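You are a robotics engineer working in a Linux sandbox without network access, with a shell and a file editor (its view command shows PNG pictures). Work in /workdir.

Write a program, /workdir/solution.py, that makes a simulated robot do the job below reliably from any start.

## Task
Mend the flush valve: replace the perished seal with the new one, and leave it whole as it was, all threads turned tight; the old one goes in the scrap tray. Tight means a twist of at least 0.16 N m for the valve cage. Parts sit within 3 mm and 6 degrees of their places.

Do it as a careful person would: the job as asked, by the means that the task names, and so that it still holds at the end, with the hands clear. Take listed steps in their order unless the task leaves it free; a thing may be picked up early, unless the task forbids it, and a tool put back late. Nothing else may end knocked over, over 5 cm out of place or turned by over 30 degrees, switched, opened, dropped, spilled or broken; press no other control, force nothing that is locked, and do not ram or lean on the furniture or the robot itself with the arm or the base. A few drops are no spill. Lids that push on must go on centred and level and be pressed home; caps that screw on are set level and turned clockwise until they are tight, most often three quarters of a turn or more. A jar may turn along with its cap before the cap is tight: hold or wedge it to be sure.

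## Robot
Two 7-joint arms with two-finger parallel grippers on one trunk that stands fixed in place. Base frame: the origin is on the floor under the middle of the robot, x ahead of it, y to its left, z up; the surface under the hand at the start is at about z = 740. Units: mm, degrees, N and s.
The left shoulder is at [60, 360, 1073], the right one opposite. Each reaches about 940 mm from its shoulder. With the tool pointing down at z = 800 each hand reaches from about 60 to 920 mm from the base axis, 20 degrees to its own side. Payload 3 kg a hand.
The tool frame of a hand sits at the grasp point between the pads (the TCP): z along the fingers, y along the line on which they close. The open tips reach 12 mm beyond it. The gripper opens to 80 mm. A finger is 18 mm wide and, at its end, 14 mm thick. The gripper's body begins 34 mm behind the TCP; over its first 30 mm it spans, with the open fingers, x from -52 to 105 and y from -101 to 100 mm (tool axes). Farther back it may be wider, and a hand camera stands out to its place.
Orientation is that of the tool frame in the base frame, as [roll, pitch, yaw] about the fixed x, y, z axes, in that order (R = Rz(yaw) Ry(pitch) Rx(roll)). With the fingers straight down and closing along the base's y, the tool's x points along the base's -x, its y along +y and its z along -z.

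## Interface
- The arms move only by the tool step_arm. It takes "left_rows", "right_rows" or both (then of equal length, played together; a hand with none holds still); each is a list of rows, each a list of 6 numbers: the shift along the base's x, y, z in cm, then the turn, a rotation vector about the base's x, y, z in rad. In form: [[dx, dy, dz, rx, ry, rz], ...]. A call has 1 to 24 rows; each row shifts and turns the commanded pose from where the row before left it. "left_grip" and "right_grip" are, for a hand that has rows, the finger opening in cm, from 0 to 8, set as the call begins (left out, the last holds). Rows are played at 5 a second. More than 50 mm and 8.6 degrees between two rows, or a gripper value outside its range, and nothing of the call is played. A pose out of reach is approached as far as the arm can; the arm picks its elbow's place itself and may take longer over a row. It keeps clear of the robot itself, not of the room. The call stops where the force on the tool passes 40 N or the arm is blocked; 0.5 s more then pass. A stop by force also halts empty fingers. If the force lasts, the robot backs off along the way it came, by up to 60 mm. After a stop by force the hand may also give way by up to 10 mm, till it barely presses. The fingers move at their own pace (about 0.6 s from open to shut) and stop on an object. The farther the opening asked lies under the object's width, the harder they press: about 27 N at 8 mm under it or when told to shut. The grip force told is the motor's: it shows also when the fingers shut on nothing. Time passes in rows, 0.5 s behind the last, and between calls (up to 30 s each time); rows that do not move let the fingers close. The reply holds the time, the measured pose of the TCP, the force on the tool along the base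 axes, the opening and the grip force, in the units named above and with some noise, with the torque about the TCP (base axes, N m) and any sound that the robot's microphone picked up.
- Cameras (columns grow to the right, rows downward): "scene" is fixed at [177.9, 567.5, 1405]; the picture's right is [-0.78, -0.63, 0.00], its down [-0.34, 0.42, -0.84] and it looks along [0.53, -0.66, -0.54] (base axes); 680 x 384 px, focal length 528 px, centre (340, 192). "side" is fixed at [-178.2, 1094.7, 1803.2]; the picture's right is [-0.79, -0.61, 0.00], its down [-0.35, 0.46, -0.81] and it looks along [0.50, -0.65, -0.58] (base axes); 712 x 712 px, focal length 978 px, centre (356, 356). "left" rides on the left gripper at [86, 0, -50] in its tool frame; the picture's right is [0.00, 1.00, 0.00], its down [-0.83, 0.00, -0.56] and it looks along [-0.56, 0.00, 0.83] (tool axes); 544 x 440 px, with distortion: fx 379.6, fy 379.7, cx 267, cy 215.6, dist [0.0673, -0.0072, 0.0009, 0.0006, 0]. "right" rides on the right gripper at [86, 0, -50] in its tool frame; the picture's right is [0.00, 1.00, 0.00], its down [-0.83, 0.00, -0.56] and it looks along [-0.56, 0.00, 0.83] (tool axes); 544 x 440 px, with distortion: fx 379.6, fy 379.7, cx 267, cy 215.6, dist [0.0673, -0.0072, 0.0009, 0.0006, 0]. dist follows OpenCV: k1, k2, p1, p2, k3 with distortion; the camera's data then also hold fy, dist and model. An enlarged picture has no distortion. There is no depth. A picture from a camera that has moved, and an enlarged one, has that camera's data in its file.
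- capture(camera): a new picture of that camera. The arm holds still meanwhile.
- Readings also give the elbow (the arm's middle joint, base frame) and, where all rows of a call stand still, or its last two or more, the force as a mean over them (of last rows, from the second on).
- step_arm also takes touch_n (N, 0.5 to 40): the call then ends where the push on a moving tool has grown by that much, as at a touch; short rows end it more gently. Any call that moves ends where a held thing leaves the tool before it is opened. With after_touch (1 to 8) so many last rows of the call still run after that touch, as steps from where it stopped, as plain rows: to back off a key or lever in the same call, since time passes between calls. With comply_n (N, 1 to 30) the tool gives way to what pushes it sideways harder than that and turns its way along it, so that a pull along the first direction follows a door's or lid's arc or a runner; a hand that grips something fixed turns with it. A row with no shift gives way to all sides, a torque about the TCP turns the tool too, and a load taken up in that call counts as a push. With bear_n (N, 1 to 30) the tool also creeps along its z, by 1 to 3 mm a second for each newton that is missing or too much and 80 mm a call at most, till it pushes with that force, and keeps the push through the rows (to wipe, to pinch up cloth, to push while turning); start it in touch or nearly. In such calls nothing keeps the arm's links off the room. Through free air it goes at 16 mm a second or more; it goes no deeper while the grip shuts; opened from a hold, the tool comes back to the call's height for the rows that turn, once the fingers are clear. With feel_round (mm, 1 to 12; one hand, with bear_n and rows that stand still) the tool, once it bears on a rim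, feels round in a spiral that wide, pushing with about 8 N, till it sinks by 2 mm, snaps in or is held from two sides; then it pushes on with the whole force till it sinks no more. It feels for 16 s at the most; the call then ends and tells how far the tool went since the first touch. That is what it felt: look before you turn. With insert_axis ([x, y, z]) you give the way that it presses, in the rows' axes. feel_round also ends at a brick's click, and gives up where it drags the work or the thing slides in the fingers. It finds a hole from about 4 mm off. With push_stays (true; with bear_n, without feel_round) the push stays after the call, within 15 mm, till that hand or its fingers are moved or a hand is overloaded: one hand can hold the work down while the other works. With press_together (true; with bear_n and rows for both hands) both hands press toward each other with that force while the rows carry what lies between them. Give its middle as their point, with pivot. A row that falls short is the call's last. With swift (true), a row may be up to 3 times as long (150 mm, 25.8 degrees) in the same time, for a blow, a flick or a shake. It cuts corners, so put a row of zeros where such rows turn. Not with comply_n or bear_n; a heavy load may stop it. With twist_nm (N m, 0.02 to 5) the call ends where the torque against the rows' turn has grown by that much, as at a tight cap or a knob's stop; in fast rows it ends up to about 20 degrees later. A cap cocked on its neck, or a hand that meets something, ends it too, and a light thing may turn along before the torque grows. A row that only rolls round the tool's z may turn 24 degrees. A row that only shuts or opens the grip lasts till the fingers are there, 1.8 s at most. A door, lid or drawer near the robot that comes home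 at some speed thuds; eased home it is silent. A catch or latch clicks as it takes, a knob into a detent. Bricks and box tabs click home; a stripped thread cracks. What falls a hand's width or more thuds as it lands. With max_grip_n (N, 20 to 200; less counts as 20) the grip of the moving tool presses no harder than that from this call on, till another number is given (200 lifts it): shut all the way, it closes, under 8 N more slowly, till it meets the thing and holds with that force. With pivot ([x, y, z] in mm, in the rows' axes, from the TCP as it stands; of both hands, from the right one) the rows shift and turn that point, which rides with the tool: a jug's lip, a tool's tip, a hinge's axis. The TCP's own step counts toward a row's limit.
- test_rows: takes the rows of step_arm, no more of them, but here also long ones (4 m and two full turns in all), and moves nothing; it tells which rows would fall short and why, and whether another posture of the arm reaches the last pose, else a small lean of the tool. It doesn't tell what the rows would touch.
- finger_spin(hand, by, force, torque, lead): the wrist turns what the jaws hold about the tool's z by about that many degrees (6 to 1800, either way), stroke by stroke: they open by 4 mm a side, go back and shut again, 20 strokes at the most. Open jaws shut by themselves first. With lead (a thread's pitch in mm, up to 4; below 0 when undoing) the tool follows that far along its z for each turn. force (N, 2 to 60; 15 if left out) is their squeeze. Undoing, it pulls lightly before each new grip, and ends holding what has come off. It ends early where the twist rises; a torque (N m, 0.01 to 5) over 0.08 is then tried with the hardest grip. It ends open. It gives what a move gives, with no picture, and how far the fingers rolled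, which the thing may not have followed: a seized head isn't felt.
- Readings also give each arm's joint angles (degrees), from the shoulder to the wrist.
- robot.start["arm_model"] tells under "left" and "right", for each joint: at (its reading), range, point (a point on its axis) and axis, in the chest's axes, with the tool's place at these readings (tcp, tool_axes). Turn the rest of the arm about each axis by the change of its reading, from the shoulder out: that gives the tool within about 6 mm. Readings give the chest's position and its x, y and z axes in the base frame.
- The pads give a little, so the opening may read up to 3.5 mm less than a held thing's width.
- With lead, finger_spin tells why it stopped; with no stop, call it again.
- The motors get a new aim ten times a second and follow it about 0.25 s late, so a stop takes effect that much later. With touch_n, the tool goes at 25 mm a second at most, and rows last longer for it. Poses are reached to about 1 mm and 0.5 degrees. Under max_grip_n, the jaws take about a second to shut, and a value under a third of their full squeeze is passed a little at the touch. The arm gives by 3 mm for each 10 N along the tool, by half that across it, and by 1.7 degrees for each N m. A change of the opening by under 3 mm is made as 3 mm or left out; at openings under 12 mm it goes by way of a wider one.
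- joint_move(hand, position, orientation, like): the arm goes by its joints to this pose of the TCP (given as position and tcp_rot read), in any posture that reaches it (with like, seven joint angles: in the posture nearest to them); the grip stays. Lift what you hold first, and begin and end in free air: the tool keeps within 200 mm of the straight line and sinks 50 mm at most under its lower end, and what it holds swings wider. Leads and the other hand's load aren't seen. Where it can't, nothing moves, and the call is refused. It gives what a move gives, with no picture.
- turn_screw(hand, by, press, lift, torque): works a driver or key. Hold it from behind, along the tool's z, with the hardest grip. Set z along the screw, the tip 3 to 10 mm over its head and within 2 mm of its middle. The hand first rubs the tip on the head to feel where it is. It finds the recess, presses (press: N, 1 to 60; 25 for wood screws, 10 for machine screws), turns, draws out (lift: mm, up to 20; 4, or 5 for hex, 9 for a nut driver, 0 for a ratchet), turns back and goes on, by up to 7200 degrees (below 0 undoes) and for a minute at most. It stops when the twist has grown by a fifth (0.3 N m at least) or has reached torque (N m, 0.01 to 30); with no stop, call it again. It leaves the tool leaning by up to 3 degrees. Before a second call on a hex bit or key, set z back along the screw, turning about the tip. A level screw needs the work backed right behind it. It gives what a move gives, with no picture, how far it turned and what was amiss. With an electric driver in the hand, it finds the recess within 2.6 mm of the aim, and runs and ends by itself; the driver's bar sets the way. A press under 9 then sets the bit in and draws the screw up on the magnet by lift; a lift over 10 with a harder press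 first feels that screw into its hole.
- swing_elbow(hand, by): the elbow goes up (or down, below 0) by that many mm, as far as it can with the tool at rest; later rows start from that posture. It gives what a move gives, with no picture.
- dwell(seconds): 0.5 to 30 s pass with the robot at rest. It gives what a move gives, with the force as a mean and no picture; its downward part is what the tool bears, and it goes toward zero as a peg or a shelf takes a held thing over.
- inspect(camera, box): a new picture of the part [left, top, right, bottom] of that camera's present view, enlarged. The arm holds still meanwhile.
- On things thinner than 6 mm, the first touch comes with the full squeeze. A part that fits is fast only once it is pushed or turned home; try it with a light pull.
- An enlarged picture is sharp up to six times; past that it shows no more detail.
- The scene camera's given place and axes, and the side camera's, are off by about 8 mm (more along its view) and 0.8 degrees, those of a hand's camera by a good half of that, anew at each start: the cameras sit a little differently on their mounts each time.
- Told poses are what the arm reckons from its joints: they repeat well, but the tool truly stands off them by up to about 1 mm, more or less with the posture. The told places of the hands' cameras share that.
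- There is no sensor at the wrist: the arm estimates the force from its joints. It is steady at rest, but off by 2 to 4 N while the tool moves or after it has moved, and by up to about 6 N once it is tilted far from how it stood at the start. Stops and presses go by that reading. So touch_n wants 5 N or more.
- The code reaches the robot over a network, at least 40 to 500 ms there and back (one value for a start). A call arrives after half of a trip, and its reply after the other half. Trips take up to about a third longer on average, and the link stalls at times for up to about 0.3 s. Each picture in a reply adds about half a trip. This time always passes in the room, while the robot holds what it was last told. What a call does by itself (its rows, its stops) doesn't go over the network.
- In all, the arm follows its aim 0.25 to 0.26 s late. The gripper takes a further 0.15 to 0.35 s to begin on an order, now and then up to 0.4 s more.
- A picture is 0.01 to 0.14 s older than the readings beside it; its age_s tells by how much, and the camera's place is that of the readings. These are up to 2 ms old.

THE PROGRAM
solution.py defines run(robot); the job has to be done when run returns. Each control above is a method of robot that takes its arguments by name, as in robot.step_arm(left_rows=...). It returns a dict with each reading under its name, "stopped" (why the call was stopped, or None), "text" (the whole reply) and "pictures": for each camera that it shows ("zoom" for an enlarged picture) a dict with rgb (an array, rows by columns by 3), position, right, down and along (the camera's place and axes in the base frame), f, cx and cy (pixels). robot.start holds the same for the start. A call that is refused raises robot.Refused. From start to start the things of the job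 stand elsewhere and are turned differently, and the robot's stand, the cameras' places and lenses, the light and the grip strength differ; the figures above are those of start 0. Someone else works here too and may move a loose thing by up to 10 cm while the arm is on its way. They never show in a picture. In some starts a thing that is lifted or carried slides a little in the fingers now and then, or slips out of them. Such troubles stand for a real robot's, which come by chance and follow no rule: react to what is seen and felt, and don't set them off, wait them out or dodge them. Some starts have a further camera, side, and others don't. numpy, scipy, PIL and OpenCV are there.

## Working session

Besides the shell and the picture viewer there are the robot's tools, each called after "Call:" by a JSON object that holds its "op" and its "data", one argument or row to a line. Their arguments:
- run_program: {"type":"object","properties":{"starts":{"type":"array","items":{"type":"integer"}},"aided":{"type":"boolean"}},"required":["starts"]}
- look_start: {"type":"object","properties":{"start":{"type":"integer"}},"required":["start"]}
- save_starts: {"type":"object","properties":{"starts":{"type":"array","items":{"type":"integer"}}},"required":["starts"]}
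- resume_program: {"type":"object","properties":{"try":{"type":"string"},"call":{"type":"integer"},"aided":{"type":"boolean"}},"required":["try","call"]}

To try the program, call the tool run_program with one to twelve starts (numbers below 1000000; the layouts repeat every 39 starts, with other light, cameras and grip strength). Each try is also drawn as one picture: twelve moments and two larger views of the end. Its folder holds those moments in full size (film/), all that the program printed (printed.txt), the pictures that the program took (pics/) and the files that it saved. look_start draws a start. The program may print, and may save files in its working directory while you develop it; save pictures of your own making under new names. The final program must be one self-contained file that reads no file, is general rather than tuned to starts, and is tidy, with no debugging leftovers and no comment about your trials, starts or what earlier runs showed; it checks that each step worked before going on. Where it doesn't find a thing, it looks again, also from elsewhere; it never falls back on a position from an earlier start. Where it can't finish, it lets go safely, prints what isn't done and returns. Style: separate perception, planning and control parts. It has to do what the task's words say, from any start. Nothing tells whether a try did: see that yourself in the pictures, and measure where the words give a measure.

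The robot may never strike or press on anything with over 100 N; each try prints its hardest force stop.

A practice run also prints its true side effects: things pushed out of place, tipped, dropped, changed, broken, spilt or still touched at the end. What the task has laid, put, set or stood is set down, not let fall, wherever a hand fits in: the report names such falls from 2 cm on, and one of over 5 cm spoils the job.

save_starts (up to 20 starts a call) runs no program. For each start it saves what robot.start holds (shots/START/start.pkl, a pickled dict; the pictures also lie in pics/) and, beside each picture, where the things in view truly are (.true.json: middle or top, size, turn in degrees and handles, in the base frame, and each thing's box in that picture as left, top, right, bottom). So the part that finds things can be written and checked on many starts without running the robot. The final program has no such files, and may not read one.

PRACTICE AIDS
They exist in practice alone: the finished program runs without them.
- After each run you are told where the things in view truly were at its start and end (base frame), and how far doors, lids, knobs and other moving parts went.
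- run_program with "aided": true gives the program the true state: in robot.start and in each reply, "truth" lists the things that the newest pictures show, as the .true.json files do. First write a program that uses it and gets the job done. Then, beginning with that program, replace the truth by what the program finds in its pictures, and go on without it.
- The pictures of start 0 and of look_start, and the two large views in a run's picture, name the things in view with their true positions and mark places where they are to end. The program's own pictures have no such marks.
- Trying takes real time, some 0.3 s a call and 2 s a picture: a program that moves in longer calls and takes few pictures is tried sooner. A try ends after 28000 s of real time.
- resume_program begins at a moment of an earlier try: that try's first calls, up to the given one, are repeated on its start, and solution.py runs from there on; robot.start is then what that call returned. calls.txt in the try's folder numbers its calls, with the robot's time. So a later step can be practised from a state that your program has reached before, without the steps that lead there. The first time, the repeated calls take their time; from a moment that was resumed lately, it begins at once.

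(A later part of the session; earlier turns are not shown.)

```bash
cd /workdir && cat build.sh && wc -l src/* && cat src/a_head.py src/c_planning.py
```

```text
#!/bin/bash
# build.sh [dev [extra.py]]
cd /workdir; cat src/a_head.py src/b_perception.py src/c_planning.py src/d_control.py src/e_job.py > /tmp/m.py
cp /tmp/m.py solution.py
if [ "$1" = dev ]; then cat src/z_debug.py $2 >> solution.py; fi
python3 -m py_compile solution.py && wc -l solution.py
   79 src/a_head.py
  324 src/b_perception.py
  209 src/c_planning.py
  257 src/d_control.py
  497 src/e_job.py
   55 src/z_debug.py
 1421 total
"""Replace the seal of a flush valve.

The left hand unscrews the cage from the side. The right hand lifts cage, float,
tube, stop ring and button off as one stack and holds it aside, while the left
hand swaps the seals. The stack goes back and is screwed tight, and the right
hand lays the old seal in the scrap tray.

Lengths are in mm and in the base frame unless said otherwise, angles in degrees.
"""
import warnings
from collections import namedtuple
from contextlib import suppress

import cv2
import numpy as np
from scipy import ndimage
from scipy.optimize import least_squares
from scipy.spatial.transform import Rotation

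# ------------------------------------------------------------------ the parts

# A ring's sizes, and the colour channel that stands above both others by at least that log ratio.
Ring = namedtuple("Ring", "outer inner height chamfer channel purity")

TABLE = 740.0
STOP_RING = Ring(outer=20.7, inner=None, height=16.0, chamfer=0.0, channel=1, purity=0.25)
SEAL = Ring(outer=27.9, inner=19.0, height=9.0, chamfer=0.75, channel=0, purity=0.55)
TRAY_SIZE = (130.0, 100.0)
TABLE_TINT = np.array([-0.07, 0.0, -0.11])  # log ratios of red, green and blue to green

# The two seals, with how much warmer in colour than its surroundings each is at least.
Kind = namedtuple("Kind", "name warmth")
NEW, OLD = Kind("new seal", 0.6), Kind("old seal", 0.08)

# Heights of the middle of a part, or of the place where it is gripped.
SEAL_ON_TABLE = TABLE + 4.5
SEAL_IN_TRAY = TABLE + 8.5
CAGE_FOOT = TABLE + 38.0  # unscrewed
SEAL_ON_SEAT = TABLE + 60.5
CAGE_GRIP = TABLE + 108.0
STOP_RING_HEIGHT = TABLE + 134.0
TUBE_GRIP = TABLE + 164.0
OVERHEAD = TABLE + 300.0

CAGE_WIDTH = 55.0
TUBE_WIDTH = 25.0
SEAL_PINCH = 51.0  # holds a seal and leaves it nearly round
THREAD_PITCH = 4.0
STACK_HANG = 146.0  # from the grip on the tube down to the foot of the hanging cage

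# The valve's body as (x range, y range, top) and (x, y, radius, top), from its axis.
PLATE = ((-58, 58), (-116, 62), TABLE + 31)
POSTS = ((0, 0, 34, TABLE + 47), (0, 0, 28, TABLE + 65), (0, -80, 12, TABLE + 147))

# The hand's camera in the tool frame.
CAMERA_AT = np.array([86.0, 0.0, -50.0])
CAMERA_LOOKS = np.array([-0.56, 0.0, 0.83])

UP = np.array([0.0, 0.0, 1.0])


class Trouble(Exception):
    """A step could not be done."""


def at(place, z):
    """The point at height z over a place."""
    return np.array([place[0], place[1], z], float)


def apart(a, b):
    """Distance between two places, heights aside."""
    return float(np.hypot(a[0] - b[0], a[1] - b[1]))


def heading_vector(heading):
    return np.array([np.cos(np.radians(heading)), np.sin(np.radians(heading)), 0.0])


# ------------------------------------------------------------------- planning

Pose = namedtuple("Pose", "position rotation")
Grip = namedtuple("Grip", "pose tilt")

OPEN_FOR_SEAL = 69.0


def attitude(heading, tilt=0.0, spin=0.0):
    """The tool pointing down, tilted toward a heading and then spun about its own axis."""
    return Rotation.from_euler("ZYZ", [heading, 180 - tilt, spin], degrees=True)


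def side_pose(axis, heading, z, back=0.0):
    """The tool level, camera on top, pointing at an upright axis from some way back."""
    return Pose(at(axis, z) - back * heading_vector(heading), attitude(heading, 90, 180))


def grip_pose(centre, heading, tilt):
    """The fingers astride a flat seal, their tips just above what it lies on."""
    rise = 12 * np.cos(np.radians(tilt)) + 6 * abs(np.sin(np.radians(tilt))) - 3.8
    return Pose(centre + rise * UP, attitude(heading, tilt))


def raised(pose, by):
    return Pose(pose.position + by * UP, pose.rotation)


def between(a, b, share):
    turn = (b.rotation * a.rotation.inv()).as_rotvec()
    return Pose(a.position + share * (b.position - a.position), Rotation.from_rotvec(share * turn) * a.rotation)


def hand_underside():
    """Points on the underside of the open hand with its camera, in the tool frame."""
    gap = OPEN_FOR_SEAL / 2
    faces = [((-20, 20), (-101, 101), -34), ((-32, 32), (-101, 101), -62), ((-53, -20), (-21, 21), -54),
             ((90, 106), (-23, 23), -35), ((64, 116), (-23, 23), -55), ((20, 70), (-12, 12), -72),
             ((-55, 55), (-55, 55), -105)]
    for side in (1, -1):
        for thickness, z in ((14, 12), (20, -12), (27, -30)):
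            faces.append(((-9, 9), (side * gap, side * (gap + thickness)), z))
    return np.array([(x, y, z) for xs, ys, z in faces
                     for x in np.linspace(*xs, int(abs(xs[1] - xs[0])) // 8 + 2)
                     for y in np.linspace(*ys, int(abs(ys[1] - ys[0])) // 8 + 2)])


HAND_UNDERSIDE = hand_underside()


class Reach:
    """What one arm can reach, judged by the distance from its shoulder to its wrist."""

    FLANGE, WRIST_OFFSET, LONGEST = 207.0, 88.0, 702.0

    def __init__(self, shoulder):
        self.shoulder = shoulder
        self.turns = np.arange(-180, 101, 5) * np.sign(shoulder[1])  # of the wrist, from the bearing

    def bearing(self, place):
        return float(np.degrees(np.arctan2(place[1] - self.shoulder[1], place[0] - self.shoulder[0])))

    def stretch(self, pose):
        axis = pose.rotation.apply(UP)
        flange = pose.position - self.FLANGE * axis - self.shoulder
        along = flange @ axis
        return np.hypot(along, np.linalg.norm(flange - along * axis) - self.WRIST_OFFSET)

    def allows(self, pose):
        return self.stretch(pose) < self.LONGEST

    def gaze(self, target, heading, height, tilt=0):
        """A pose at this height whose camera looks at the target, tilted more where reach needs it."""
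        for more in range(tilt, 36, 5):
            rotation = attitude(heading, more)
            eye, looks = rotation.apply(CAMERA_AT), rotation.apply(CAMERA_LOOKS)
            pose = Pose(target - eye - looks * (target[2] - eye[2] - height) / looks[2], rotation)
            if self.allows(pose):
                break
        return pose


class Terrain:
    """Heights of what stands on the table round the valve.

    The valve is known by its shape. Whatever else hides the table is taken to rise
    steeply from its outline.
    """

    CELL, HALF, STEEPNESS, TALLEST = 2.0, 520.0, 1.8, 270.0
    MARGINS = (16, 12, 8, 5, 3)

    def __init__(self, valve):
        self.valve = valve
        self.points = grid(valve, self.HALF, self.CELL, TABLE)
        self.bare = self.box(valve, *PLATE[:2], border=8)
        self.levels = {}

    def circle(self, centre, radius):
        return np.linalg.norm(self.points[..., :2] - centre[:2], axis=-1) <= radius

    def box(self, origin, xs, ys, heading=0.0, border=0.0):
        offset = self.points - origin
        x, y = offset @ heading_vector(heading), offset @ heading_vector(heading + 90)
        return (x > xs[0] - border) & (x < xs[1] + border) & (y > ys[0] - border) & (y < ys[1] + border)

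    def add(self, view):
        """Note where a hand's camera sees bare table, past its own fingers and past the stack."""
        mask = view.bare_table()
        mask[int(0.7 * len(mask)):] = False
        eye = view.pose()[0]
        sight = (eye - self.points)[..., :2] * 195 / (eye[2] - TABLE)
        offset = (self.valve - self.points)[..., :2]
        share = np.clip((offset * sight).sum(axis=-1) / ((sight * sight).sum(axis=-1) + 1e-9), 0, 1)
        past_stack = np.linalg.norm(offset - sight * share[..., None], axis=-1) > 36
        self.bare |= (view.sample(mask, self.points) > 0.5) & past_stack

    def is_bare(self, spot, radius):
        return self.bare[self.circle(spot, radius)].mean() > 0.98

    def update(self, seals=(), target=None, stack=None):
        """Work the heights out anew.

        seals lie in the way; target is a seal to be picked up; stack is None while the
        stack stands on the valve, else the place and heading at which the right hand holds it.
        """
        hidden = ~self.bare
        if target is not None:
            hidden &= ~self.circle(target, 38)
        hidden = cv2.morphologyEx(hidden.astype(np.uint8), cv2.MORPH_OPEN, disc(2))
        rise = np.minimum(cv2.distanceTransform(hidden, cv2.DIST_L2, 5) * self.CELL * self.STEEPNESS, self.TALLEST)
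        heights = np.where(hidden > 0, TABLE + rise, 0).astype(np.float32)
        solids = [(self.box(self.valve, *PLATE[:2]), PLATE[2])]
        solids += [(self.circle(self.valve + [x, y, 0], radius), top) for x, y, radius, top in POSTS]
        solids += [(self.circle(seal, 30), TABLE + SEAL.height) for seal in seals]
        if stack is None:
            solids += [(self.circle(self.valve, 39), TABLE + 90), (self.circle(self.valve, 29), TABLE + 195)]
        else:
            place, heading = stack
            solids += [(self.circle(place, 45), TABLE + 178),
                       (self.box(place, (-110, -30), (-103, 103), heading), TABLE + 178),
                       (self.box(place, (-330, -30), (-60, 60), heading), TABLE + 260)]
        for region, top in solids:
            heights[region] = np.maximum(heights[region], top)
        self.levels = {m: cv2.dilate(heights, disc(round(m / self.CELL))) + m for m in self.MARGINS}

    def clearance(self, poses):
        """How wide a margin the hand keeps in all these poses."""
        points = np.vstack([p.position + p.rotation.apply(HAND_UNDERSIDE) for p in poses])
        cells = np.round((points[:, :2] - self.points[0, 0, :2]) / self.CELL).astype(int)
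        rows, columns = np.clip(cells, 0, len(self.points) - 1).T
        over_table = points[np.tile(HAND_UNDERSIDE[:, 2] < 0, len(poses)), 2].min() - TABLE  # finger tips aside
        return next((m for m in self.MARGINS
                     if over_table > m / 2 and np.all(points[:, 2] > self.levels[m][rows, columns])), 0)

    def route(self, start, goal):
        """The lowest way up, across and down that keeps well clear."""
        for z in TABLE + np.array([0, 55, 95, 130, 175, 225, 300]):
            a, b = (raised(p, max(z - p.position[2], 0)) for p in (start, goal))
            if self.clearance([between(a, b, s) for s in np.linspace(0, 1, 30)]) >= 12:
                break
        return [pose for pose, end in ((a, start), (b, goal)) if z > end.position[2] + 1] + [goal]


def plan_grip(terrain, reach, centre, tilts, heading=None):
    """The best way to stand astride a seal, or None; the first of the tilts is preferred."""
    bearing = reach.bearing(centre)
    liked = bearing if heading is None else heading
    choices = sorted((0.03 * abs(bearing + turn - liked) + (tilt != tilts[0]) * (3 + 0.25 * abs(tilt)), turn, tilt)
                     for tilt in tilts for turn in reach.turns)
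    best, least = None, np.inf
    for cost, turn, tilt in choices:
        if cost >= least:
            break
        poses = [raised(grip_pose(centre, bearing + turn, tilt), by) for by in (0, 40, 80)]
        margin = all(map(reach.allows, poses)) and terrain.clearance(poses)
        if margin and cost + 45 / margin - 2.8 < least:
            best, least = Grip(poses[0], tilt), cost + 45 / margin - 2.8
    return best


def plan_rest(terrain, left, right, tilt, others):
    """A free place on the table for a seal, within reach of both hands if may be, and the grip there."""
    offsets = [(x, y) for x in (-145, -180, -215) for y in range(-60, 181, 30)]
    offsets += [(x, y) for x in (-80, -30) for y in (150, 200, 250)]

    def drawback(place):
        handy = right.allows(grip_pose(place, right.bearing(place), 10))
        return apart(place, terrain.valve) + 500 * (not handy)

    for place in sorted((at(terrain.valve + [x, y, 0], SEAL_ON_TABLE) for x, y in offsets), key=drawback):
        if terrain.is_bare(place, 50) and all(apart(place, other) > 100 for other in others):
            grip = plan_grip(terrain, left, place, [tilt], heading=-50)
            if grip and terrain.clearance([grip.pose]) >= 12:
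                return place, grip
    raise Trouble("there is no free place to lay a seal down")


def plan_park(view, reach, valve, seal):
    """A free place and a heading for the right hand to hold the stack at, away from the new seal."""
    heading = -15.0
    places = [valve + [x, y, 0] for x, y in
              ((-150, -270), (-145, -230), (-140, -190), (-190, -250), (-190, -190), (-110, -170), (-150, -340))]
    places = [p for p in places if reach.stretch(side_pose(p, heading, TUBE_GRIP)) > 265 and is_free(view, p, 48)]
    if not places:
        raise Trouble("there is no free place to hold the stack")
    return max(places, key=lambda p: min(apart(p, seal), 220)), heading
```

```bash
cd /workdir && cat src/d_control.py src/z_debug.py
```

```text
# -------------------------------------------------------------------- control

STILL = np.zeros(6)

# Joint angles that pick the arm's posture, with the tool down and with it level.
POSTURES = {("left", "down"): [0, 20, 0, 100, 0, 60, 0], ("left", "level"): [-15, 40, 40, 110, 115, 50, 10],
            ("right", "down"): [0, 0, 0, 110, 0, 70, 10], ("right", "level"): [60, 15, -18, 125, -125, 60, -28]}


class Link:
    """The robot with its latest readings."""

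    def __init__(self, robot):
        self.robot, self.readings = robot, robot.start

    def call(self, name, **arguments):
        try:
            reply = getattr(self.robot, name)(**arguments)
        except self.robot.Refused as refusal:
            raise Trouble(f"{name} was refused: {refusal}") from refusal
        self.readings = {**self.readings, **reply}
        return reply


class Arm:
    """One arm with its hand and its camera."""

    def __init__(self, link, side):
        self.link, self.side = link, side
        self.model = link.readings["arm_model"][side]
        self.reach = Reach(np.add(link.readings["chest position"], self.model["point"][0]))
        self.gains, self.mount = white_balance(link.readings["pictures"][side]), np.zeros(6)

    def read(self, name):
        return np.array(self.link.readings[f"{self.side}_{name}"], float)

    @property
    def pose(self):
        return Pose(self.read("position"), Rotation.from_euler("xyz", self.read("tcp_rot"), degrees=True))

    @property
    def width(self):
        return float(self.read("width"))

    @property
    def closing_line(self):
        return self.pose.rotation.apply([0, 1, 0])

    def look(self):
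        """A picture from the hand's camera, once the arm has settled."""
        self.link.call("dwell", seconds=0.5)
        return View(self.link.call("capture", camera=self.side)["pictures"][self.side], self.gains, self.mount)

    def way_to(self, goal):
        """Shift and rotation vector from the present pose to another, the way round that the wrist allows."""
        now = self.pose
        turn = (goal.rotation * now.rotation.inv()).as_rotvec()
        wrist_axis = now.rotation.apply(np.dot(self.model["tool_axes"], self.model["axis"][-1]))
        lowest, highest = self.model["range"][-1]
        wrist_angle = self.read("joint angles")[-1] + np.degrees(turn @ wrist_axis)
        if np.linalg.norm(turn) > 1.5 and not lowest < wrist_angle < highest:
            turn *= 1 - 2 * np.pi / np.linalg.norm(turn)
        return np.r_[goal.position - now.position, turn]

    def play(self, rows, opening=None, **guards):
        """Play rows of shifts and rotation vectors; returns why they were stopped, or None."""
        arguments = {f"{self.side}_rows": (np.array(rows) / [10, 10, 10, 1, 1, 1]).tolist(), **guards}
        if opening is not None:
            arguments[f"{self.side}_grip"] = opening / 10
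        return self.link.call("step_arm", **arguments)["stopped"]

    def grip(self, opening):
        self.play([STILL], opening)

    def move(self, goal, opening=None, step=40.0, **guards):
        """Set out straight for a pose; returns why the hand was stopped, or None."""
        way = self.way_to(goal)
        count = int(max(np.linalg.norm(way[:3]) / step, np.degrees(np.linalg.norm(way[3:])) / 8)) + 1
        for done in range(0, count, 24):
            stop = self.play([way / count] * min(24, count - done), opening, **guards)
            if stop:
                return stop
        return None

    def go(self, goal, opening=None, step=40.0, within=3.0):
        """Go straight to a pose through free air, and make sure of the arrival."""
        force = self.read("force")
        for _ in range(4):
            stop = self.move(goal, opening, step)
            if stop and "left the tool" not in stop:
                raise Trouble(f"the {self.side} arm was stopped: {stop}")
            way = self.way_to(goal)
            miss, twist = np.linalg.norm(way[:3]), np.degrees(np.linalg.norm(way[3:]))
            if miss <= within and twist < 2 or np.linalg.norm(self.read("force") - force) > 14:
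                break
        if miss > max(within, 3) or twist > 4:
            raise Trouble(f"the {self.side} arm falls {miss:.0f} mm short of a pose")

    def feel_way(self, goal, touch):
        """Go gently to a pose; tells whether it was reached without meeting anything firm."""
        for _ in range(5):
            before = np.linalg.norm(self.way_to(goal)[:3])
            stop = self.move(goal, step=4, touch_n=touch)
            left = np.linalg.norm(self.way_to(goal)[:3])
            if not stop or left < 2.5:
                return True
            if before - left < 4:
                break
        return False

    def change_posture(self, goal, posture):
        """Go by the joints to a pose in free air, or to one a little higher, with the tool down or level."""
        with warnings.catch_warnings():
            warnings.simplefilter("ignore")  # a level tool has no unique roll and yaw
            angles = goal.rotation.as_euler("xyz", degrees=True).tolist()
        outward = heading_vector(self.reach.bearing(goal.position))
        for out, up in ((0, 0), (40, 30), (80, 60), (0, 90), (140, 100), (-60, 60)):
            with suppress(Trouble):
                stop = self.link.call("joint_move", hand=self.side, orientation=angles,
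                                      position=(goal.position + out * outward + up * UP).tolist(),
                                      like=POSTURES[self.side, posture])["stopped"]
                break
        else:
            raise Trouble(f"the {self.side} arm finds no way to hold its tool {posture}")
        if stop:
            raise Trouble(f"the {self.side} arm was stopped: {stop}")

    def let_go(self):
        """Set down whatever the hand holds, open it, and take it back and up."""
        if self.width < 58:
            self.move(Pose(at(self.pose.position, TABLE + 14), self.pose.rotation), step=5, touch_n=8)
        self.grip(min(self.width + 14, 80))
        if self.pose.position[2] < OVERHEAD - 40:
            position, rotation = self.pose
            self.move(Pose(position - 90 * rotation.apply(UP), rotation), step=20)
            self.move(raised(self.pose, OVERHEAD - self.pose.position[2]))


class Wrench:
    """The left hand turning the cage from the side, stroke by stroke."""

    STROKE, OPEN = 47.0, 72.0

    def __init__(self, arm, axis):
        self.arm, self.axis = arm, axis
        self.anticlockwise_end = arm.reach.bearing(axis) - 8
        self.clockwise_end = self.anticlockwise_end - self.STROKE
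        self.middle = self.clockwise_end + 20
        self.drift = np.zeros(6)

    def pose(self, heading, back=0.0, z=CAGE_GRIP):
        return side_pose(self.axis, heading, z, back)

    def stand_by(self):
        """Come level in front of the cage."""
        self.arm.change_posture(self.pose(self.middle, 140, OVERHEAD + 10), "level")
        self.arm.go(self.pose(self.middle, 90), opening=78, step=30)

    def engage(self, heading):
        self.arm.go(self.pose(self.middle), step=15)
        self.arm.go(self.pose(heading), within=1)
        self.drift = np.zeros(6)

    def withdraw(self):
        self.arm.grip(78)
        self.arm.go(self.pose(self.middle))
        self.arm.go(self.pose(self.middle, 90), step=25)

    def leave(self, rest):
        self.arm.go(self.pose(self.middle, 140, OVERHEAD + 10))
        self.arm.change_posture(rest, "down")

    def turning(self, angle, count):
        """Rows that turn by an angle and follow the thread."""
        return [np.array([0, 0, THREAD_PITCH * angle / 360, 0, 0, np.radians(angle)]) / count] * count

    def check_hold(self):
        if abs(self.arm.width - CAGE_WIDTH) > 4:
            raise Trouble("the fingers did not close on the cage")

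    def stroke(self, angle):
        """Shut the fingers and turn; returns why the hand was stopped, or None."""
        stop = self.arm.play([STILL] * 4 + self.turning(angle, 7), opening=0)
        self.check_hold()
        return stop

    def rewind(self, heading, lead_in=0.0):
        """Open the fingers and swing back, the last bit the way the next stroke will go.

        A hand that grips cannot tell where it would stand free, so the place is
        corrected by what was left over after the last swing.
        """
        goal = self.pose(heading)
        way = np.r_[self.drift[:5], self.arm.way_to(goal)[5] - np.radians(lead_in)]
        count = int(abs(np.degrees(way[5])) / 8) + 1
        rows = [STILL] * 4 + [way / count] * count + (self.turning(lead_in, 2) if lead_in else [])
        if self.arm.play(rows, opening=self.OPEN):
            self.arm.go(goal)
        self.drift = self.arm.way_to(goal)

    def comes_up(self):
        """Whether the gripped cage follows a light pull."""
        z = self.arm.pose.position[2]
        self.arm.play([np.r_[2 * UP, 0, 0, 0]] * 2 + [STILL])
        rise = self.arm.pose.position[2] - z
        self.arm.play([np.r_[-2 * UP, 0, 0, 0]] * 2)
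        return rise > 3

    def unscrew(self):
        """Turn the cage off its thread; returns the angle that took."""
        self.engage(self.clockwise_end)
        self.arm.grip(0)
        self.check_hold()
        first = (self.arm.closing_line[:2], self.arm.pose.position[:2])
        for count in range(1, 31):
            self.stroke(self.STROKE)
            if count == 1:
                self.feel_axis(first, (self.arm.closing_line[:2], self.arm.pose.position[:2]))
            if count >= 8 and self.comes_up():
                return count * self.STROKE
            self.rewind(self.clockwise_end)
        raise Trouble("the cage does not come off its thread")

    def feel_axis(self, *grips):
        """Each grip centres the hand on the cage along its closing line; two give the axis."""
        lines = np.array([line for line, _ in grips])
        if abs(np.linalg.det(lines)) > 0.5:
            felt = np.linalg.solve(lines, [line @ place for line, place in grips])
            if apart(felt, self.axis) < 5:
                self.axis = at(felt, TABLE)

    def twist_held(self):
        """Turn a little more and let go; returns the twist that the cage bore, in N m."""
        self.arm.play(self.turning(-3, 3) + [STILL] * 3)
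        loaded = self.arm.read("moment")[2]
        self.arm.play([STILL] * 6, opening=self.OPEN)
        return loaded - self.arm.read("moment")[2]

    def tighten(self, thread):
        """Screw the cage down, briskly at first and by feel toward the end of its thread."""
        self.engage(self.anticlockwise_end)
        for _ in range(30):
            brisk = thread > 170
            thread -= self.STROKE
            if brisk:
                if self.stroke(-self.STROKE):
                    thread = 0
            else:
                self.arm.grip(0)
                self.check_hold()
                stop = self.arm.play(self.turning(-self.STROKE, 20), twist_nm=0.5)
                if (stop or thread < 30) and self.twist_held() > 0.3:
                    return
            self.rewind(self.anticlockwise_end, lead_in=0 if thread > 170 else -3)
        raise Trouble("the cage does not come tight")




# ---- development only
_run = run
def run(robot):
    import functools, traceback, time, json
    np.set_printoptions(precision=2, suppress=True, linewidth=250)
    log = open('log.txt', 'w', buffering=1); state = {'n': 0, 't': 0}
    def short(x):
        if isinstance(x, Pose): return f"P{x.position}"
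        if isinstance(x, Grip):
            y = x.pose.rotation.apply([0, 1, 0]); return f"G{x.pose.position}h{np.degrees(np.arctan2(-y[0], y[1])):.0f}t{x.tilt}"
        if isinstance(x, Fit): return f"F{x.centre}lean{np.degrees(np.arccos(min(1,x.normal[2]))):.1f}e{x.error:.2f}"
        if isinstance(x, (list, tuple)): return '(' + ','.join(short(e) for e in x) + ')'
        if isinstance(x, float): return f"{x:.2f}"
        if isinstance(x, (View, Outline, Landmark, Terrain, Reach, Arm)): return ''
        return str(x)
    def wrap(owner, name, enter=False):
        f = owner[name] if isinstance(owner, dict) else getattr(owner, name)
        @functools.wraps(f)
        def g(*a, **k):
            if enter: print(f"== {name} (call {state['n']}, t={state['t']})", file=log)
            r = f(*a, **k)
            if name == 'calibrate': r2 = f"{a[0][:3]}{np.degrees(a[0][3:])}" + ''.join(f" {m.centre}x{len(m.outlines)}" for m in a[1])
            else: r2 = short(r)
            if not enter or r is not None: print(f"   -> {name}: {r2}", file=log)
            return r
        if isinstance(owner, dict): owner[name] = g
        else: setattr(owner, name, g)
    for n in ('fit_ring', 'calibrate', 'spot_seal', 'spot_tray', 'plan_grip', 'plan_rest', 'plan_park', 'rank_stop_rings', 'locate_stop_ring'): wrap(globals(), n)
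    for n in DEBUG_STEPS:
        if hasattr(Job, n): wrap(Job, n, True)
    for n in ('stack_slide', 'held_offset', 'is_seated', 'put_down'):
        if hasattr(Job, n): wrap(Job, n)
    for n in ('comes_up', 'twist_held'): wrap(Wrench, n)
    call = Link.call
    def logged(self, name, **a):
        r = call(self, name, **a); state['n'] += 1; R = self.readings; state['t'] = R['time']
        h = a.get('hand') or a.get('camera') or ('left' if 'left_rows' in a else 'right')
        if h not in ('left', 'right'): h = 'left'
        if name == 'dwell': return r
        M = Rotation.from_euler('xyz', R[h + '_tcp_rot'], degrees=True).as_matrix()
        extra = [l for l in r['text'].split('\n') if not l.startswith(('left', 'right', 'chest', 'time', 'stops so far', 'picture', 'truth'))]
        t = r.get('truth') or []
        if isinstance(t, dict): t = t.get('things', [])
        tr = {x['name']: f"{x['name'].split()[0][:3]}{x['name'].split()[-1][:4]}{x['centre']}y{x.get('yaw')}t{x.get('tilt')}".replace('.0', '').replace(' ', '') for x in t if 'centre' in x}
        ch = [v for k, v in tr.items() if state.get(k) != v]; state.update(tr)
        g = a.get(h + '_grip')
        print(f"[{state['n']}] {R['time']} {name[:4]} {h[0]} n{len(a.get(h+'_rows',[]))}{'' if g is None else ' g%.1f'%(g*10)} p={R[h+'_position']} h={np.degrees(np.arctan2(-M[0,1],M[1,1])):.1f} tl={np.degrees(np.arccos(np.clip(-M[2,2],-1,1))):.1f} F={R[h+'_force']} Mz={R[h+'_moment'][2]} w={R[h+'_width']}/{R[h+'_grasp_force']}".replace(', ', ',')
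              + (' q=' + str([round(x) for x in R[h + '_joint angles']]).replace(' ', '') if name != 'capture' else '') + ' ' + ' | '.join(extra)[:110 if name != 'capture' else 0] + ' ' + ' '.join(ch), file=log)
        return r
    Link.call = logged
    try: (globals().get('dev_run') or _run)(robot)
    except Exception: traceback.print_exc(file=log); print(traceback.format_exc()[-600:])
DEBUG_STEPS = ('survey', 'measure_valve', 'search', 'unscrew_cage', 'lift_stack', 'remove_old_seal', 'lay_aside', 'stand_astride', 'fetch_new_seal', 'lower_on_seat', 'return_stack', 'tighten_cage', 'scrap_old_seal', 'pass_old_seal', 'find_tray')
```

```bash
cd /workdir && cat src/e_job.py
```

```text
# -------------------------------------------------------------------- the job

# A held seal: its middle in the tool frame, the hand's tilt, and how it looked when it was gripped.
Hold = namedtuple("Hold", "offset tilt seen")

NUDGES = [np.array([x, y, 0.0]) for x, y in ((0, 0), (1.5, 0), (-1.5, 0), (0, 1.5), (0, -1.5))]
TILTS = [0, 10, -10, 18, -18, -28, -38]

SWAP, ASSEMBLE, SCRAP = "replace the seal", "put the valve together, tight", "lay the old seal in the scrap tray"


class Job:
    """The steps of the job, with what is known of the things on the table."""

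    def __init__(self, robot):
        self.link = Link(robot)
        self.left, self.right = Arm(self.link, "left"), Arm(self.link, "right")
        self.start_pictures = robot.start["pictures"]
        self.to_do = [SWAP, SCRAP]
        self.stop_ring = self.terrain = self.wrench = None
        self.lying = {}  # where the seals on the table were last seen
        self.tight_ring = self.loose_ring = None  # the stop ring as seen on the tight cage and on the loose one
        self.tube_pose = None  # where the right hand took the tube
        self.parked = None  # place and heading at which it holds the stack aside
        self.seat_tilt = 0  # the tilt at which the left hand gets at the seat

    @property
    def valve(self):
        return at(self.stop_ring.centre, TABLE)

    @property
    def seat(self):
        return at(self.stop_ring.centre, SEAL_ON_SEAT)

    def do(self):
        self.survey()
        thread = self.unscrew_cage()
        self.lift_stack()
        try:
            self.remove_old_seal()
            self.fit_new_seal()
            self.to_do.remove(SWAP)
        except Trouble as trouble:
            print(f"The seals could not be swapped: {trouble}.")
            self.left.let_go()
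        self.return_stack()
        self.tighten_cage(thread)
        self.to_do.remove(ASSEMBLE)
        self.scrap_old_seal()
        self.to_do.remove(SCRAP)

    # Getting about and looking

    def refresh(self, target=None):
        """Bring the terrain up to date; target is the kind of seal that is to be picked up."""
        others = [place for kind, place in self.lying.items() if kind is not target]
        self.terrain.update(others, self.lying.get(target), self.parked)

    def travel(self, arm, goal, opening=None, step=40.0):
        for pose in self.terrain.route(arm.pose, goal)[:-1]:
            arm.go(pose, opening, step, within=8)
        arm.go(goal, opening, step)

    @staticmethod
    def look_at(arm, target, heading, height=OVERHEAD, tilt=0):
        """A picture from above everything; where the arm falls short, from as far as it gets."""
        here = arm.pose
        if here.position[2] < OVERHEAD - 60:
            arm.move(raised(here, OVERHEAD - here.position[2]))
        arm.move(arm.reach.gaze(target, heading, height, tilt))
        return arm.look()

    def rest_pose(self, arm):
        if arm is self.left:
            return Pose(at(self.valve + [-130, 300, 0], OVERHEAD + 30), attitude(-45))
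        return Pose(at(self.valve + [-170, -350, 0], OVERHEAD + 50), attitude(0))

    def search(self, arm, kind, last_seen, turn=0):
        """Look for a seal on the table, first where it was and then all about; tells whether it was found."""
        sweeps = [(-130, 60, 0), (20, 230, 0), (110, 0, -45), (-130, -130, 0), (-120, 380, 0), (110, -30, 35)]
        targets = [(self.valve + [x, y, 0], turn) for x, y, turn in sweeps]
        if last_seen is not None:
            targets.insert(0, (at(last_seen, TABLE), turn))
        for target, turn in targets:
            view = self.look_at(arm, target, arm.reach.bearing(target) + turn, OVERHEAD + 20, -10)
            self.terrain.add(view)
            place = spot_seal(view, kind, SEAL_ON_TABLE, target)
            if place is not None and (kind is OLD or is_real_seal(view, place)):
                self.lying[kind] = place
                return True
        return False

    # Finding the things

    def valve_guesses(self):
        yield from rank_stop_rings([View(picture, self.left.gains) for picture in self.start_pictures.values()])
        for x, y in ((650, 150), (650, -50), (800, 100), (550, 400)):
            target = np.array([x, y, TABLE])
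            view = self.look_at(self.left, target, self.left.reach.bearing(target), OVERHEAD + 100)
            yield from spot_stop_rings(view)

    def sight_valve(self, guess):
        """Look at a green thing from two places on high; returns those views if it is the stop ring."""
        arm = self.left
        overview = self.look_at(arm, at(guess + [-40, 70, 0], TABLE), -10, OVERHEAD + 80, -15)
        places = [place for place in spot_stop_rings(overview) if apart(place, guess) < 80]
        if not places:
            return None
        self.stop_ring = Landmark(STOP_RING, places[0])
        closer = self.look_at(arm, places[0], arm.reach.bearing(places[0]) - 35)
        if not all(self.stop_ring.add(view, slack=22) for view in (overview, closer)):
            return None
        calibrate(arm.mount, [self.stop_ring])
        return [overview, closer]

    def measure_valve(self):
        """Turn the left hand close over the stop ring, to learn its place and the camera's mount."""
        arm = self.left
        bearing = arm.reach.bearing(self.valve)
        for tilt in range(0, 25, 4):
            above = Pose(self.stop_ring.centre - attitude(bearing, tilt).apply(50 * UP), attitude(bearing, tilt))
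            if arm.reach.allows(raised(above, 60)):
                break
        poses = [Pose(above.position, attitude(bearing, tilt, spin)) for spin in (80, 20, -40)]
        arm.go(raised(poses[0], 70), opening=80, within=6)
        seen = 0
        for pose in poses:
            arm.go(pose, step=20)
            seen += self.stop_ring.add(arm.look(), slack=12)
        arm.go(raised(arm.pose, 70), within=6)
        if seen < 2:
            raise Trouble("the stop ring does not show from close by")
        calibrate(arm.mount, [self.stop_ring])

    def survey(self):
        views = next(filter(None, map(self.sight_valve, self.valve_guesses())), None)
        if views is None:
            raise Trouble("the valve was not found")
        self.measure_valve()
        self.terrain = Terrain(self.valve)
        views.append(View(self.start_pictures["left"], self.left.gains, self.left.mount))
        for view in views:
            self.terrain.add(view)
        places = (spot_seal(view, NEW, SEAL_ON_TABLE, self.valve) for view in views)
        if not self.search(self.left, NEW, next((p for p in places if p is not None), None)):
            raise Trouble("the new seal was not found")

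    # The cage and the stack

    def watch_valve(self):
        """A picture of the valve from the left, clear of the right hand."""
        rotation = attitude(-91, 28)
        eye = at(self.valve, TABLE + 125) - 320 * rotation.apply(CAMERA_LOOKS)
        self.refresh()
        self.travel(self.left, Pose(eye - rotation.apply(CAMERA_AT), rotation), opening=80)
        return self.left.look()

    def unscrew_cage(self):
        """Turn the cage off its thread; returns the angle that took."""
        self.right.go(self.rest_pose(self.right), within=30)
        self.wrench = Wrench(self.left, self.valve)
        self.wrench.stand_by()
        self.tight_ring = locate_stop_ring(self.left.look(), self.stop_ring.centre)
        if self.tight_ring is None:
            raise Trouble("the valve is not where it was measured")
        self.to_do.append(ASSEMBLE)
        thread = self.wrench.unscrew()
        self.wrench.withdraw()
        self.wrench.leave(self.rest_pose(self.left))
        return thread

    def stack_route(self):
        """Poses of the right hand from above the valve to above the place where the stack waits."""
        place, heading = self.parked
        high, low = SEAL_ON_SEAT + 20 + STACK_HANG, TABLE + 22 + STACK_HANG
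        return [side_pose(self.tube_pose.position, 0, high), side_pose(self.valve - [112, 0, 0], -5, high),
                side_pose(self.valve - [125, 20, 0], -5, low), side_pose(place, heading, low)]

    def check_tube(self):
        if abs(self.right.width - TUBE_WIDTH) > 4:
            raise Trouble("the right hand does not hold the tube")

    def carry_stack(self, route):
        for pose in route:
            self.right.go(pose, step=18)
            self.check_tube()

    def take_tube(self):
        self.right.go(side_pose((self.valve + self.wrench.axis) / 2, 0, TUBE_GRIP), step=15, within=0.8)
        self.right.grip(0)
        self.check_tube()
        self.tube_pose = self.right.pose

    def lift_stack(self):
        arm = self.right
        self.loose_ring = locate_stop_ring(self.watch_valve(), self.stop_ring.centre + 6 * UP)
        if self.loose_ring is None:
            raise Trouble("the loose cage does not stand upright")
        view = self.look_at(arm, self.valve + [-130, -190, 0], 15, OVERHEAD + 60, -10)
        park = plan_park(view, arm.reach, self.valve, self.lying[NEW])
        arm.change_posture(side_pose(self.valve, 0, OVERHEAD + 10, 130), "level")
        arm.go(side_pose(self.valve, 0, TUBE_GRIP, 90), opening=60, step=30)
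        mark = Landmark(STOP_RING, self.loose_ring, loose=1.0)
        if sum(mark.add(seen, slack=22) for seen in (view, arm.look())):
            calibrate(arm.mount, [mark])
        self.terrain.add(view)
        self.take_tube()
        self.parked = park
        route = self.stack_route()
        if not arm.feel_way(route[0], touch=12):
            raise Trouble("the stack does not lift off")
        self.carry_stack(route[1:])
        arm.feel_way(side_pose(*park, TABLE + STACK_HANG - 2), touch=10)

    def stack_slide(self):
        """How far the stack that hangs over the valve has slid, along the fingers and upward."""
        position = self.right.pose.position
        expected = self.loose_ring + [position[0] - self.tube_pose.position[0], 0, position[2] - STACK_HANG - CAGE_FOOT]
        ring = locate_stop_ring(self.left.look(), expected, loose=(12, 0.3, 12))
        return np.zeros(3) if ring is None else (ring - expected) * [1, 0, 1]

    def return_stack(self):
        arm = self.right
        self.watch_valve()
        route = self.stack_route()
        self.carry_stack(route[::-1])
        for nudge in NUDGES:
            down = Pose(self.tube_pose.position - self.stack_slide() + nudge - UP, route[0].rotation)
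            above = Pose(at(down.position, route[0].position[2]), down.rotation)
            arm.go(above, step=10, within=0.8)
            if arm.feel_way(down, touch=8):
                arm.grip(60)
                arm.go(side_pose(self.valve, 0, TUBE_GRIP, 90), step=20)
                ring = locate_stop_ring(self.left.look(), self.loose_ring)
                if ring is not None and ring[2] < self.loose_ring[2] + 2.5:
                    break
                self.take_tube()
            arm.feel_way(above, touch=15)
        else:
            raise Trouble("the stack does not go back on the valve")
        self.parked = None
        arm.go(side_pose(self.valve, 0, OVERHEAD + 10, 130), opening=80)
        arm.change_posture(self.rest_pose(arm), "down")

    def tighten_cage(self, thread):
        self.left.go(raised(self.left.pose, 50), within=10)
        self.wrench.stand_by()
        for _ in range(3):
            self.wrench.tighten(thread)
            self.wrench.withdraw()
            ring = locate_stop_ring(self.left.look(), self.tight_ring)
            if ring is not None and abs(ring[2] - self.tight_ring[2]) < 1.5:
                break
            thread = 0
        else:
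            raise Trouble("the cage is not back at its height")
        self.wrench.leave(self.rest_pose(self.left))

    # The seals

    def seat_grip(self, tilts):
        self.refresh()
        return plan_grip(self.terrain, self.left.reach, self.seat, tilts, heading=-55)

    def look_at_seat(self):
        grip = self.seat_grip([self.seat_tilt])
        self.travel(self.left, raised(grip.pose, 70), opening=OPEN_FOR_SEAL)
        return self.left.look()

    @staticmethod
    def pinch(arm):
        """Close on a soft seal till the opening really is about the wanted one."""
        arm.grip(SEAL_PINCH)
        if arm.width > SEAL_PINCH + 1.2 and arm.read("grasp_force") < 5:
            arm.grip(2 * SEAL_PINCH - arm.width - 1)

    @staticmethod
    def holds(arm, kind):
        """Whether a seal shows between the fingers."""
        place = arm.pose.position - 9 * UP
        return spot_seal(arm.look(), kind, place[2], place, 12) is not None

    def put_down(self, arm, pose):
        """Carry a held seal to a grip pose and leave it there, unless something is in the way; tells which."""
        self.travel(arm, raised(pose, 30), step=25)
        arm.feel_way(raised(pose, 1), touch=8)
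        room = arm.pose.position[2] < pose.position[2] + 12
        if room:
            arm.grip(64)
        arm.go(raised(pose, 80), step=25)
        return room

    def lay_aside(self, kind, tilt):
        """Lay the seal in the left hand on a free part of the table; tells whether it is seen there."""
        self.refresh()
        place, grip = plan_rest(self.terrain, self.left.reach, self.right.reach, tilt, self.lying.values())
        if not self.put_down(self.left, grip.pose):
            raise Trouble("something lies where the table was free")
        place = spot_seal(self.left.look(), kind, SEAL_ON_TABLE, place, 100)
        if place is not None:
            self.lying[kind] = place
        return place is not None

    def remove_old_seal(self):
        arm = self.left
        for _ in range(3):
            grip = self.seat_grip([0, 6, 12, 18])
            if grip is None:
                raise Trouble("the left hand cannot get at the seat")
            self.seat_tilt = grip.tilt
            self.look_at_seat()
            arm.go(raised(grip.pose, -2), step=12, within=1.5)
            self.pinch(arm)
            on_seat = arm.width > 53.5  # the spigot keeps a seal round
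            arm.go(raised(grip.pose, 25), step=6)
            self.holds(arm, OLD)
            if self.lay_aside(OLD, grip.tilt) or not on_seat:
                self.look_at_seat()
                return
        raise Trouble("the old seal does not come off")

    def stand_astride(self, arm, kind, tilts, heading=None):
        """Bring the open fingers astride a seal on the table, following it if it is moved.

        Returns the grip and the seal's middle, or None where this hand cannot get at it.
        """
        last_seen, turns = self.lying.get(kind), [0, -50, 50]
        for _ in range(10):
            if kind not in self.lying and not self.search(arm, kind, last_seen, turns[0]):
                break
            last_seen = self.lying[kind]
            self.refresh(target=kind)
            grip = plan_grip(self.terrain, arm.reach, last_seen, tilts, heading)
            if grip is None and len(turns) == 1:
                return None
            del self.lying[kind]
            if grip is None:
                del turns[0]
                continue
            self.travel(arm, raised(grip.pose, 80), opening=OPEN_FOR_SEAL)
            above = arm.look()
            place = spot_seal(above, kind, SEAL_ON_TABLE, last_seen, 130)
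            if place is None:
                continue
            if apart(place, last_seen) > 7:
                self.lying[kind] = place
                continue
            mark = Landmark(SEAL, place)
            if kind is NEW and mark.add(above, slack=6):
                calibrate(arm.mount, [self.stop_ring, mark])
            arm.go(Pose(at(mark.centre, grip.pose.position[2]), grip.pose.rotation), step=16, within=8)
            if kind is OLD:
                return grip, place
            if mark.outlines and mark.add(arm.look(), slack=3):
                calibrate(arm.mount, [self.stop_ring, mark])
                return grip, mark.centre
            arm.go(raised(grip.pose, 80))
        raise Trouble(f"the {kind.name} was not found")

    def see_held_seal(self, offset):
        """The fit of the new seal near an offset in the left hand, in the tool frame, or None."""
        arm = self.left
        view, pose = arm.look(), arm.pose
        centre = pose.position + pose.rotation.apply(offset)
        fit = fit_ring(Outline(view, SEAL, centre, 12, hole=True), centre, loose=(0.5, 0.5, 2), lean=3,
                       squeeze=(arm.closing_line, arm.width + 0.3))
        if fit is None or fit.error > 1.2:
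            return None
        return Fit(*pose.rotation.inv().apply([fit.centre - pose.position, fit.normal]), fit.error)

    def held_offset(self, hold):
        """Where the held seal's middle is now, or None if it has gone, turned or slid far."""
        now = self.see_held_seal(hold.offset)
        if now is None or now.normal @ hold.seen.normal < np.cos(np.radians(5)):
            return None
        slide = (now.centre - hold.seen.centre) * [1, 0, 1]
        return hold.offset + slide if np.linalg.norm(slide) < 4 else None

    def fetch_new_seal(self):
        """Pick the new seal up so that it can go on the seat; returns the hold, or None to try again."""
        arm = self.left
        stance = self.stand_astride(arm, NEW, [self.seat_tilt] + TILTS, heading=-45)
        if stance is None:
            raise Trouble("the left hand cannot get at the new seal")
        grip, centre = stance
        pose = arm.pose
        offset = pose.rotation.inv().apply(centre - pose.position) * [1, 0, 1]
        self.pinch(arm)
        hold = Hold(offset, grip.tilt, self.see_held_seal(offset))
        arm.go(raised(arm.pose, 35), step=8, within=6)
        if hold.seen is None or self.held_offset(hold) is None:
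            self.put_down(arm, pose)
            self.lying[NEW] = centre
            return None
        if abs(grip.tilt) > 20 or self.seat_grip([grip.tilt]) is None:
            self.lay_aside(NEW, grip.tilt)
            return None
        return hold

    def lower_on_seat(self, hold):
        """Bring the held seal down on the spigot; tells whether it was still held right for that."""
        arm = self.left
        rotation = self.seat_grip([hold.tilt]).pose.rotation
        self.travel(arm, Pose(self.seat + 24 * UP - rotation.apply(hold.offset), rotation), step=25)
        offset = self.held_offset(hold)
        if offset is None:
            return False
        down = Pose(self.seat - rotation.apply(offset), rotation)
        arm.go(raised(down, 10), step=6, within=0.8)
        for _ in range(3):
            arm.move(down, step=2, touch_n=6)
            if arm.pose.position[2] < down.position[2] + 7:
                return True
        arm.go(raised(down, 24), step=6)
        return False

    def is_seated(self, view):
        fit = fit_ring(Outline(view, SEAL, self.seat, 14), self.seat)
        return fit is not None and fit.error < 0.7 and apart(fit.centre, self.seat) < 2

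    def fit_new_seal(self):
        arm = self.left
        for _ in range(7):
            hold = self.fetch_new_seal()
            if hold is None:
                continue
            if not self.lower_on_seat(hold):
                self.lay_aside(NEW, hold.tilt)
                continue
            arm.grip(62)
            arm.go(raised(arm.pose, 70), step=20)
            if self.is_seated(arm.look()):
                return
        raise Trouble("the new seal does not go on its seat")

    def pick_old_seal(self, arm):
        """Lift the old seal off the table; returns the hand's tilt, or None where it cannot get at it."""
        stance = self.stand_astride(arm, OLD, TILTS)
        if stance is None:
            return None
        self.pinch(arm)
        arm.go(raised(arm.pose, 35), step=8, within=6)
        self.holds(arm, OLD)
        return stance[0].tilt

    def find_tray(self):
        for x, y, turn in ((-30, -260, 0), (-60, -330, -25), (-60, -160, 20), (60, -300, 30), (-150, -450, 0)):
            target = self.valve + [x, y, 0]
            view = self.look_at(self.right, target, self.right.reach.bearing(target) + turn, OVERHEAD + 30, -10)
            self.terrain.add(view)
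            tray = spot_tray(view, target)
            if tray is not None:
                return tray
        raise Trouble("the scrap tray was not found")

    def scrap_old_seal(self):
        arm = self.right
        tray, along = self.find_tray()
        for _ in range(5):
            tilt = self.pick_old_seal(arm)
            if tilt is None:
                self.pass_old_seal()
                continue
            for _ in range(3):
                self.refresh()
                heading = (along - arm.reach.bearing(tray)) % 180 - 90 + arm.reach.bearing(tray)
                if self.put_down(arm, grip_pose(at(tray, SEAL_IN_TRAY), heading, tilt)):
                    break
                tray, along = self.find_tray()
            else:
                raise Trouble("there is no room in the scrap tray")
            place = spot_seal(arm.look(), OLD, SEAL_IN_TRAY, tray, 100)
            tray, along = self.find_tray()
            if place is not None and apart(place, tray) < 50:
                return
        raise Trouble("the old seal is not in the scrap tray")

    def pass_old_seal(self):
        """Have the left hand bring the old seal within reach of the right one."""
        self.travel(self.right, self.rest_pose(self.right))
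        tilt = self.pick_old_seal(self.left)
        if tilt is None:
            raise Trouble("neither hand can get at the old seal")
        self.lay_aside(OLD, tilt)
        self.travel(self.left, self.rest_pose(self.left))


def run(robot):
    job = Job(robot)
    try:
        job.do()
    except Trouble as trouble:
        print(f"Stopped: {trouble}.")
    for arm in (job.left, job.right):
        with suppress(Trouble):
            arm.let_go()
    print("Not done: " + "; ".join(job.to_do) + "." if job.to_do else "The valve is mended.")
```

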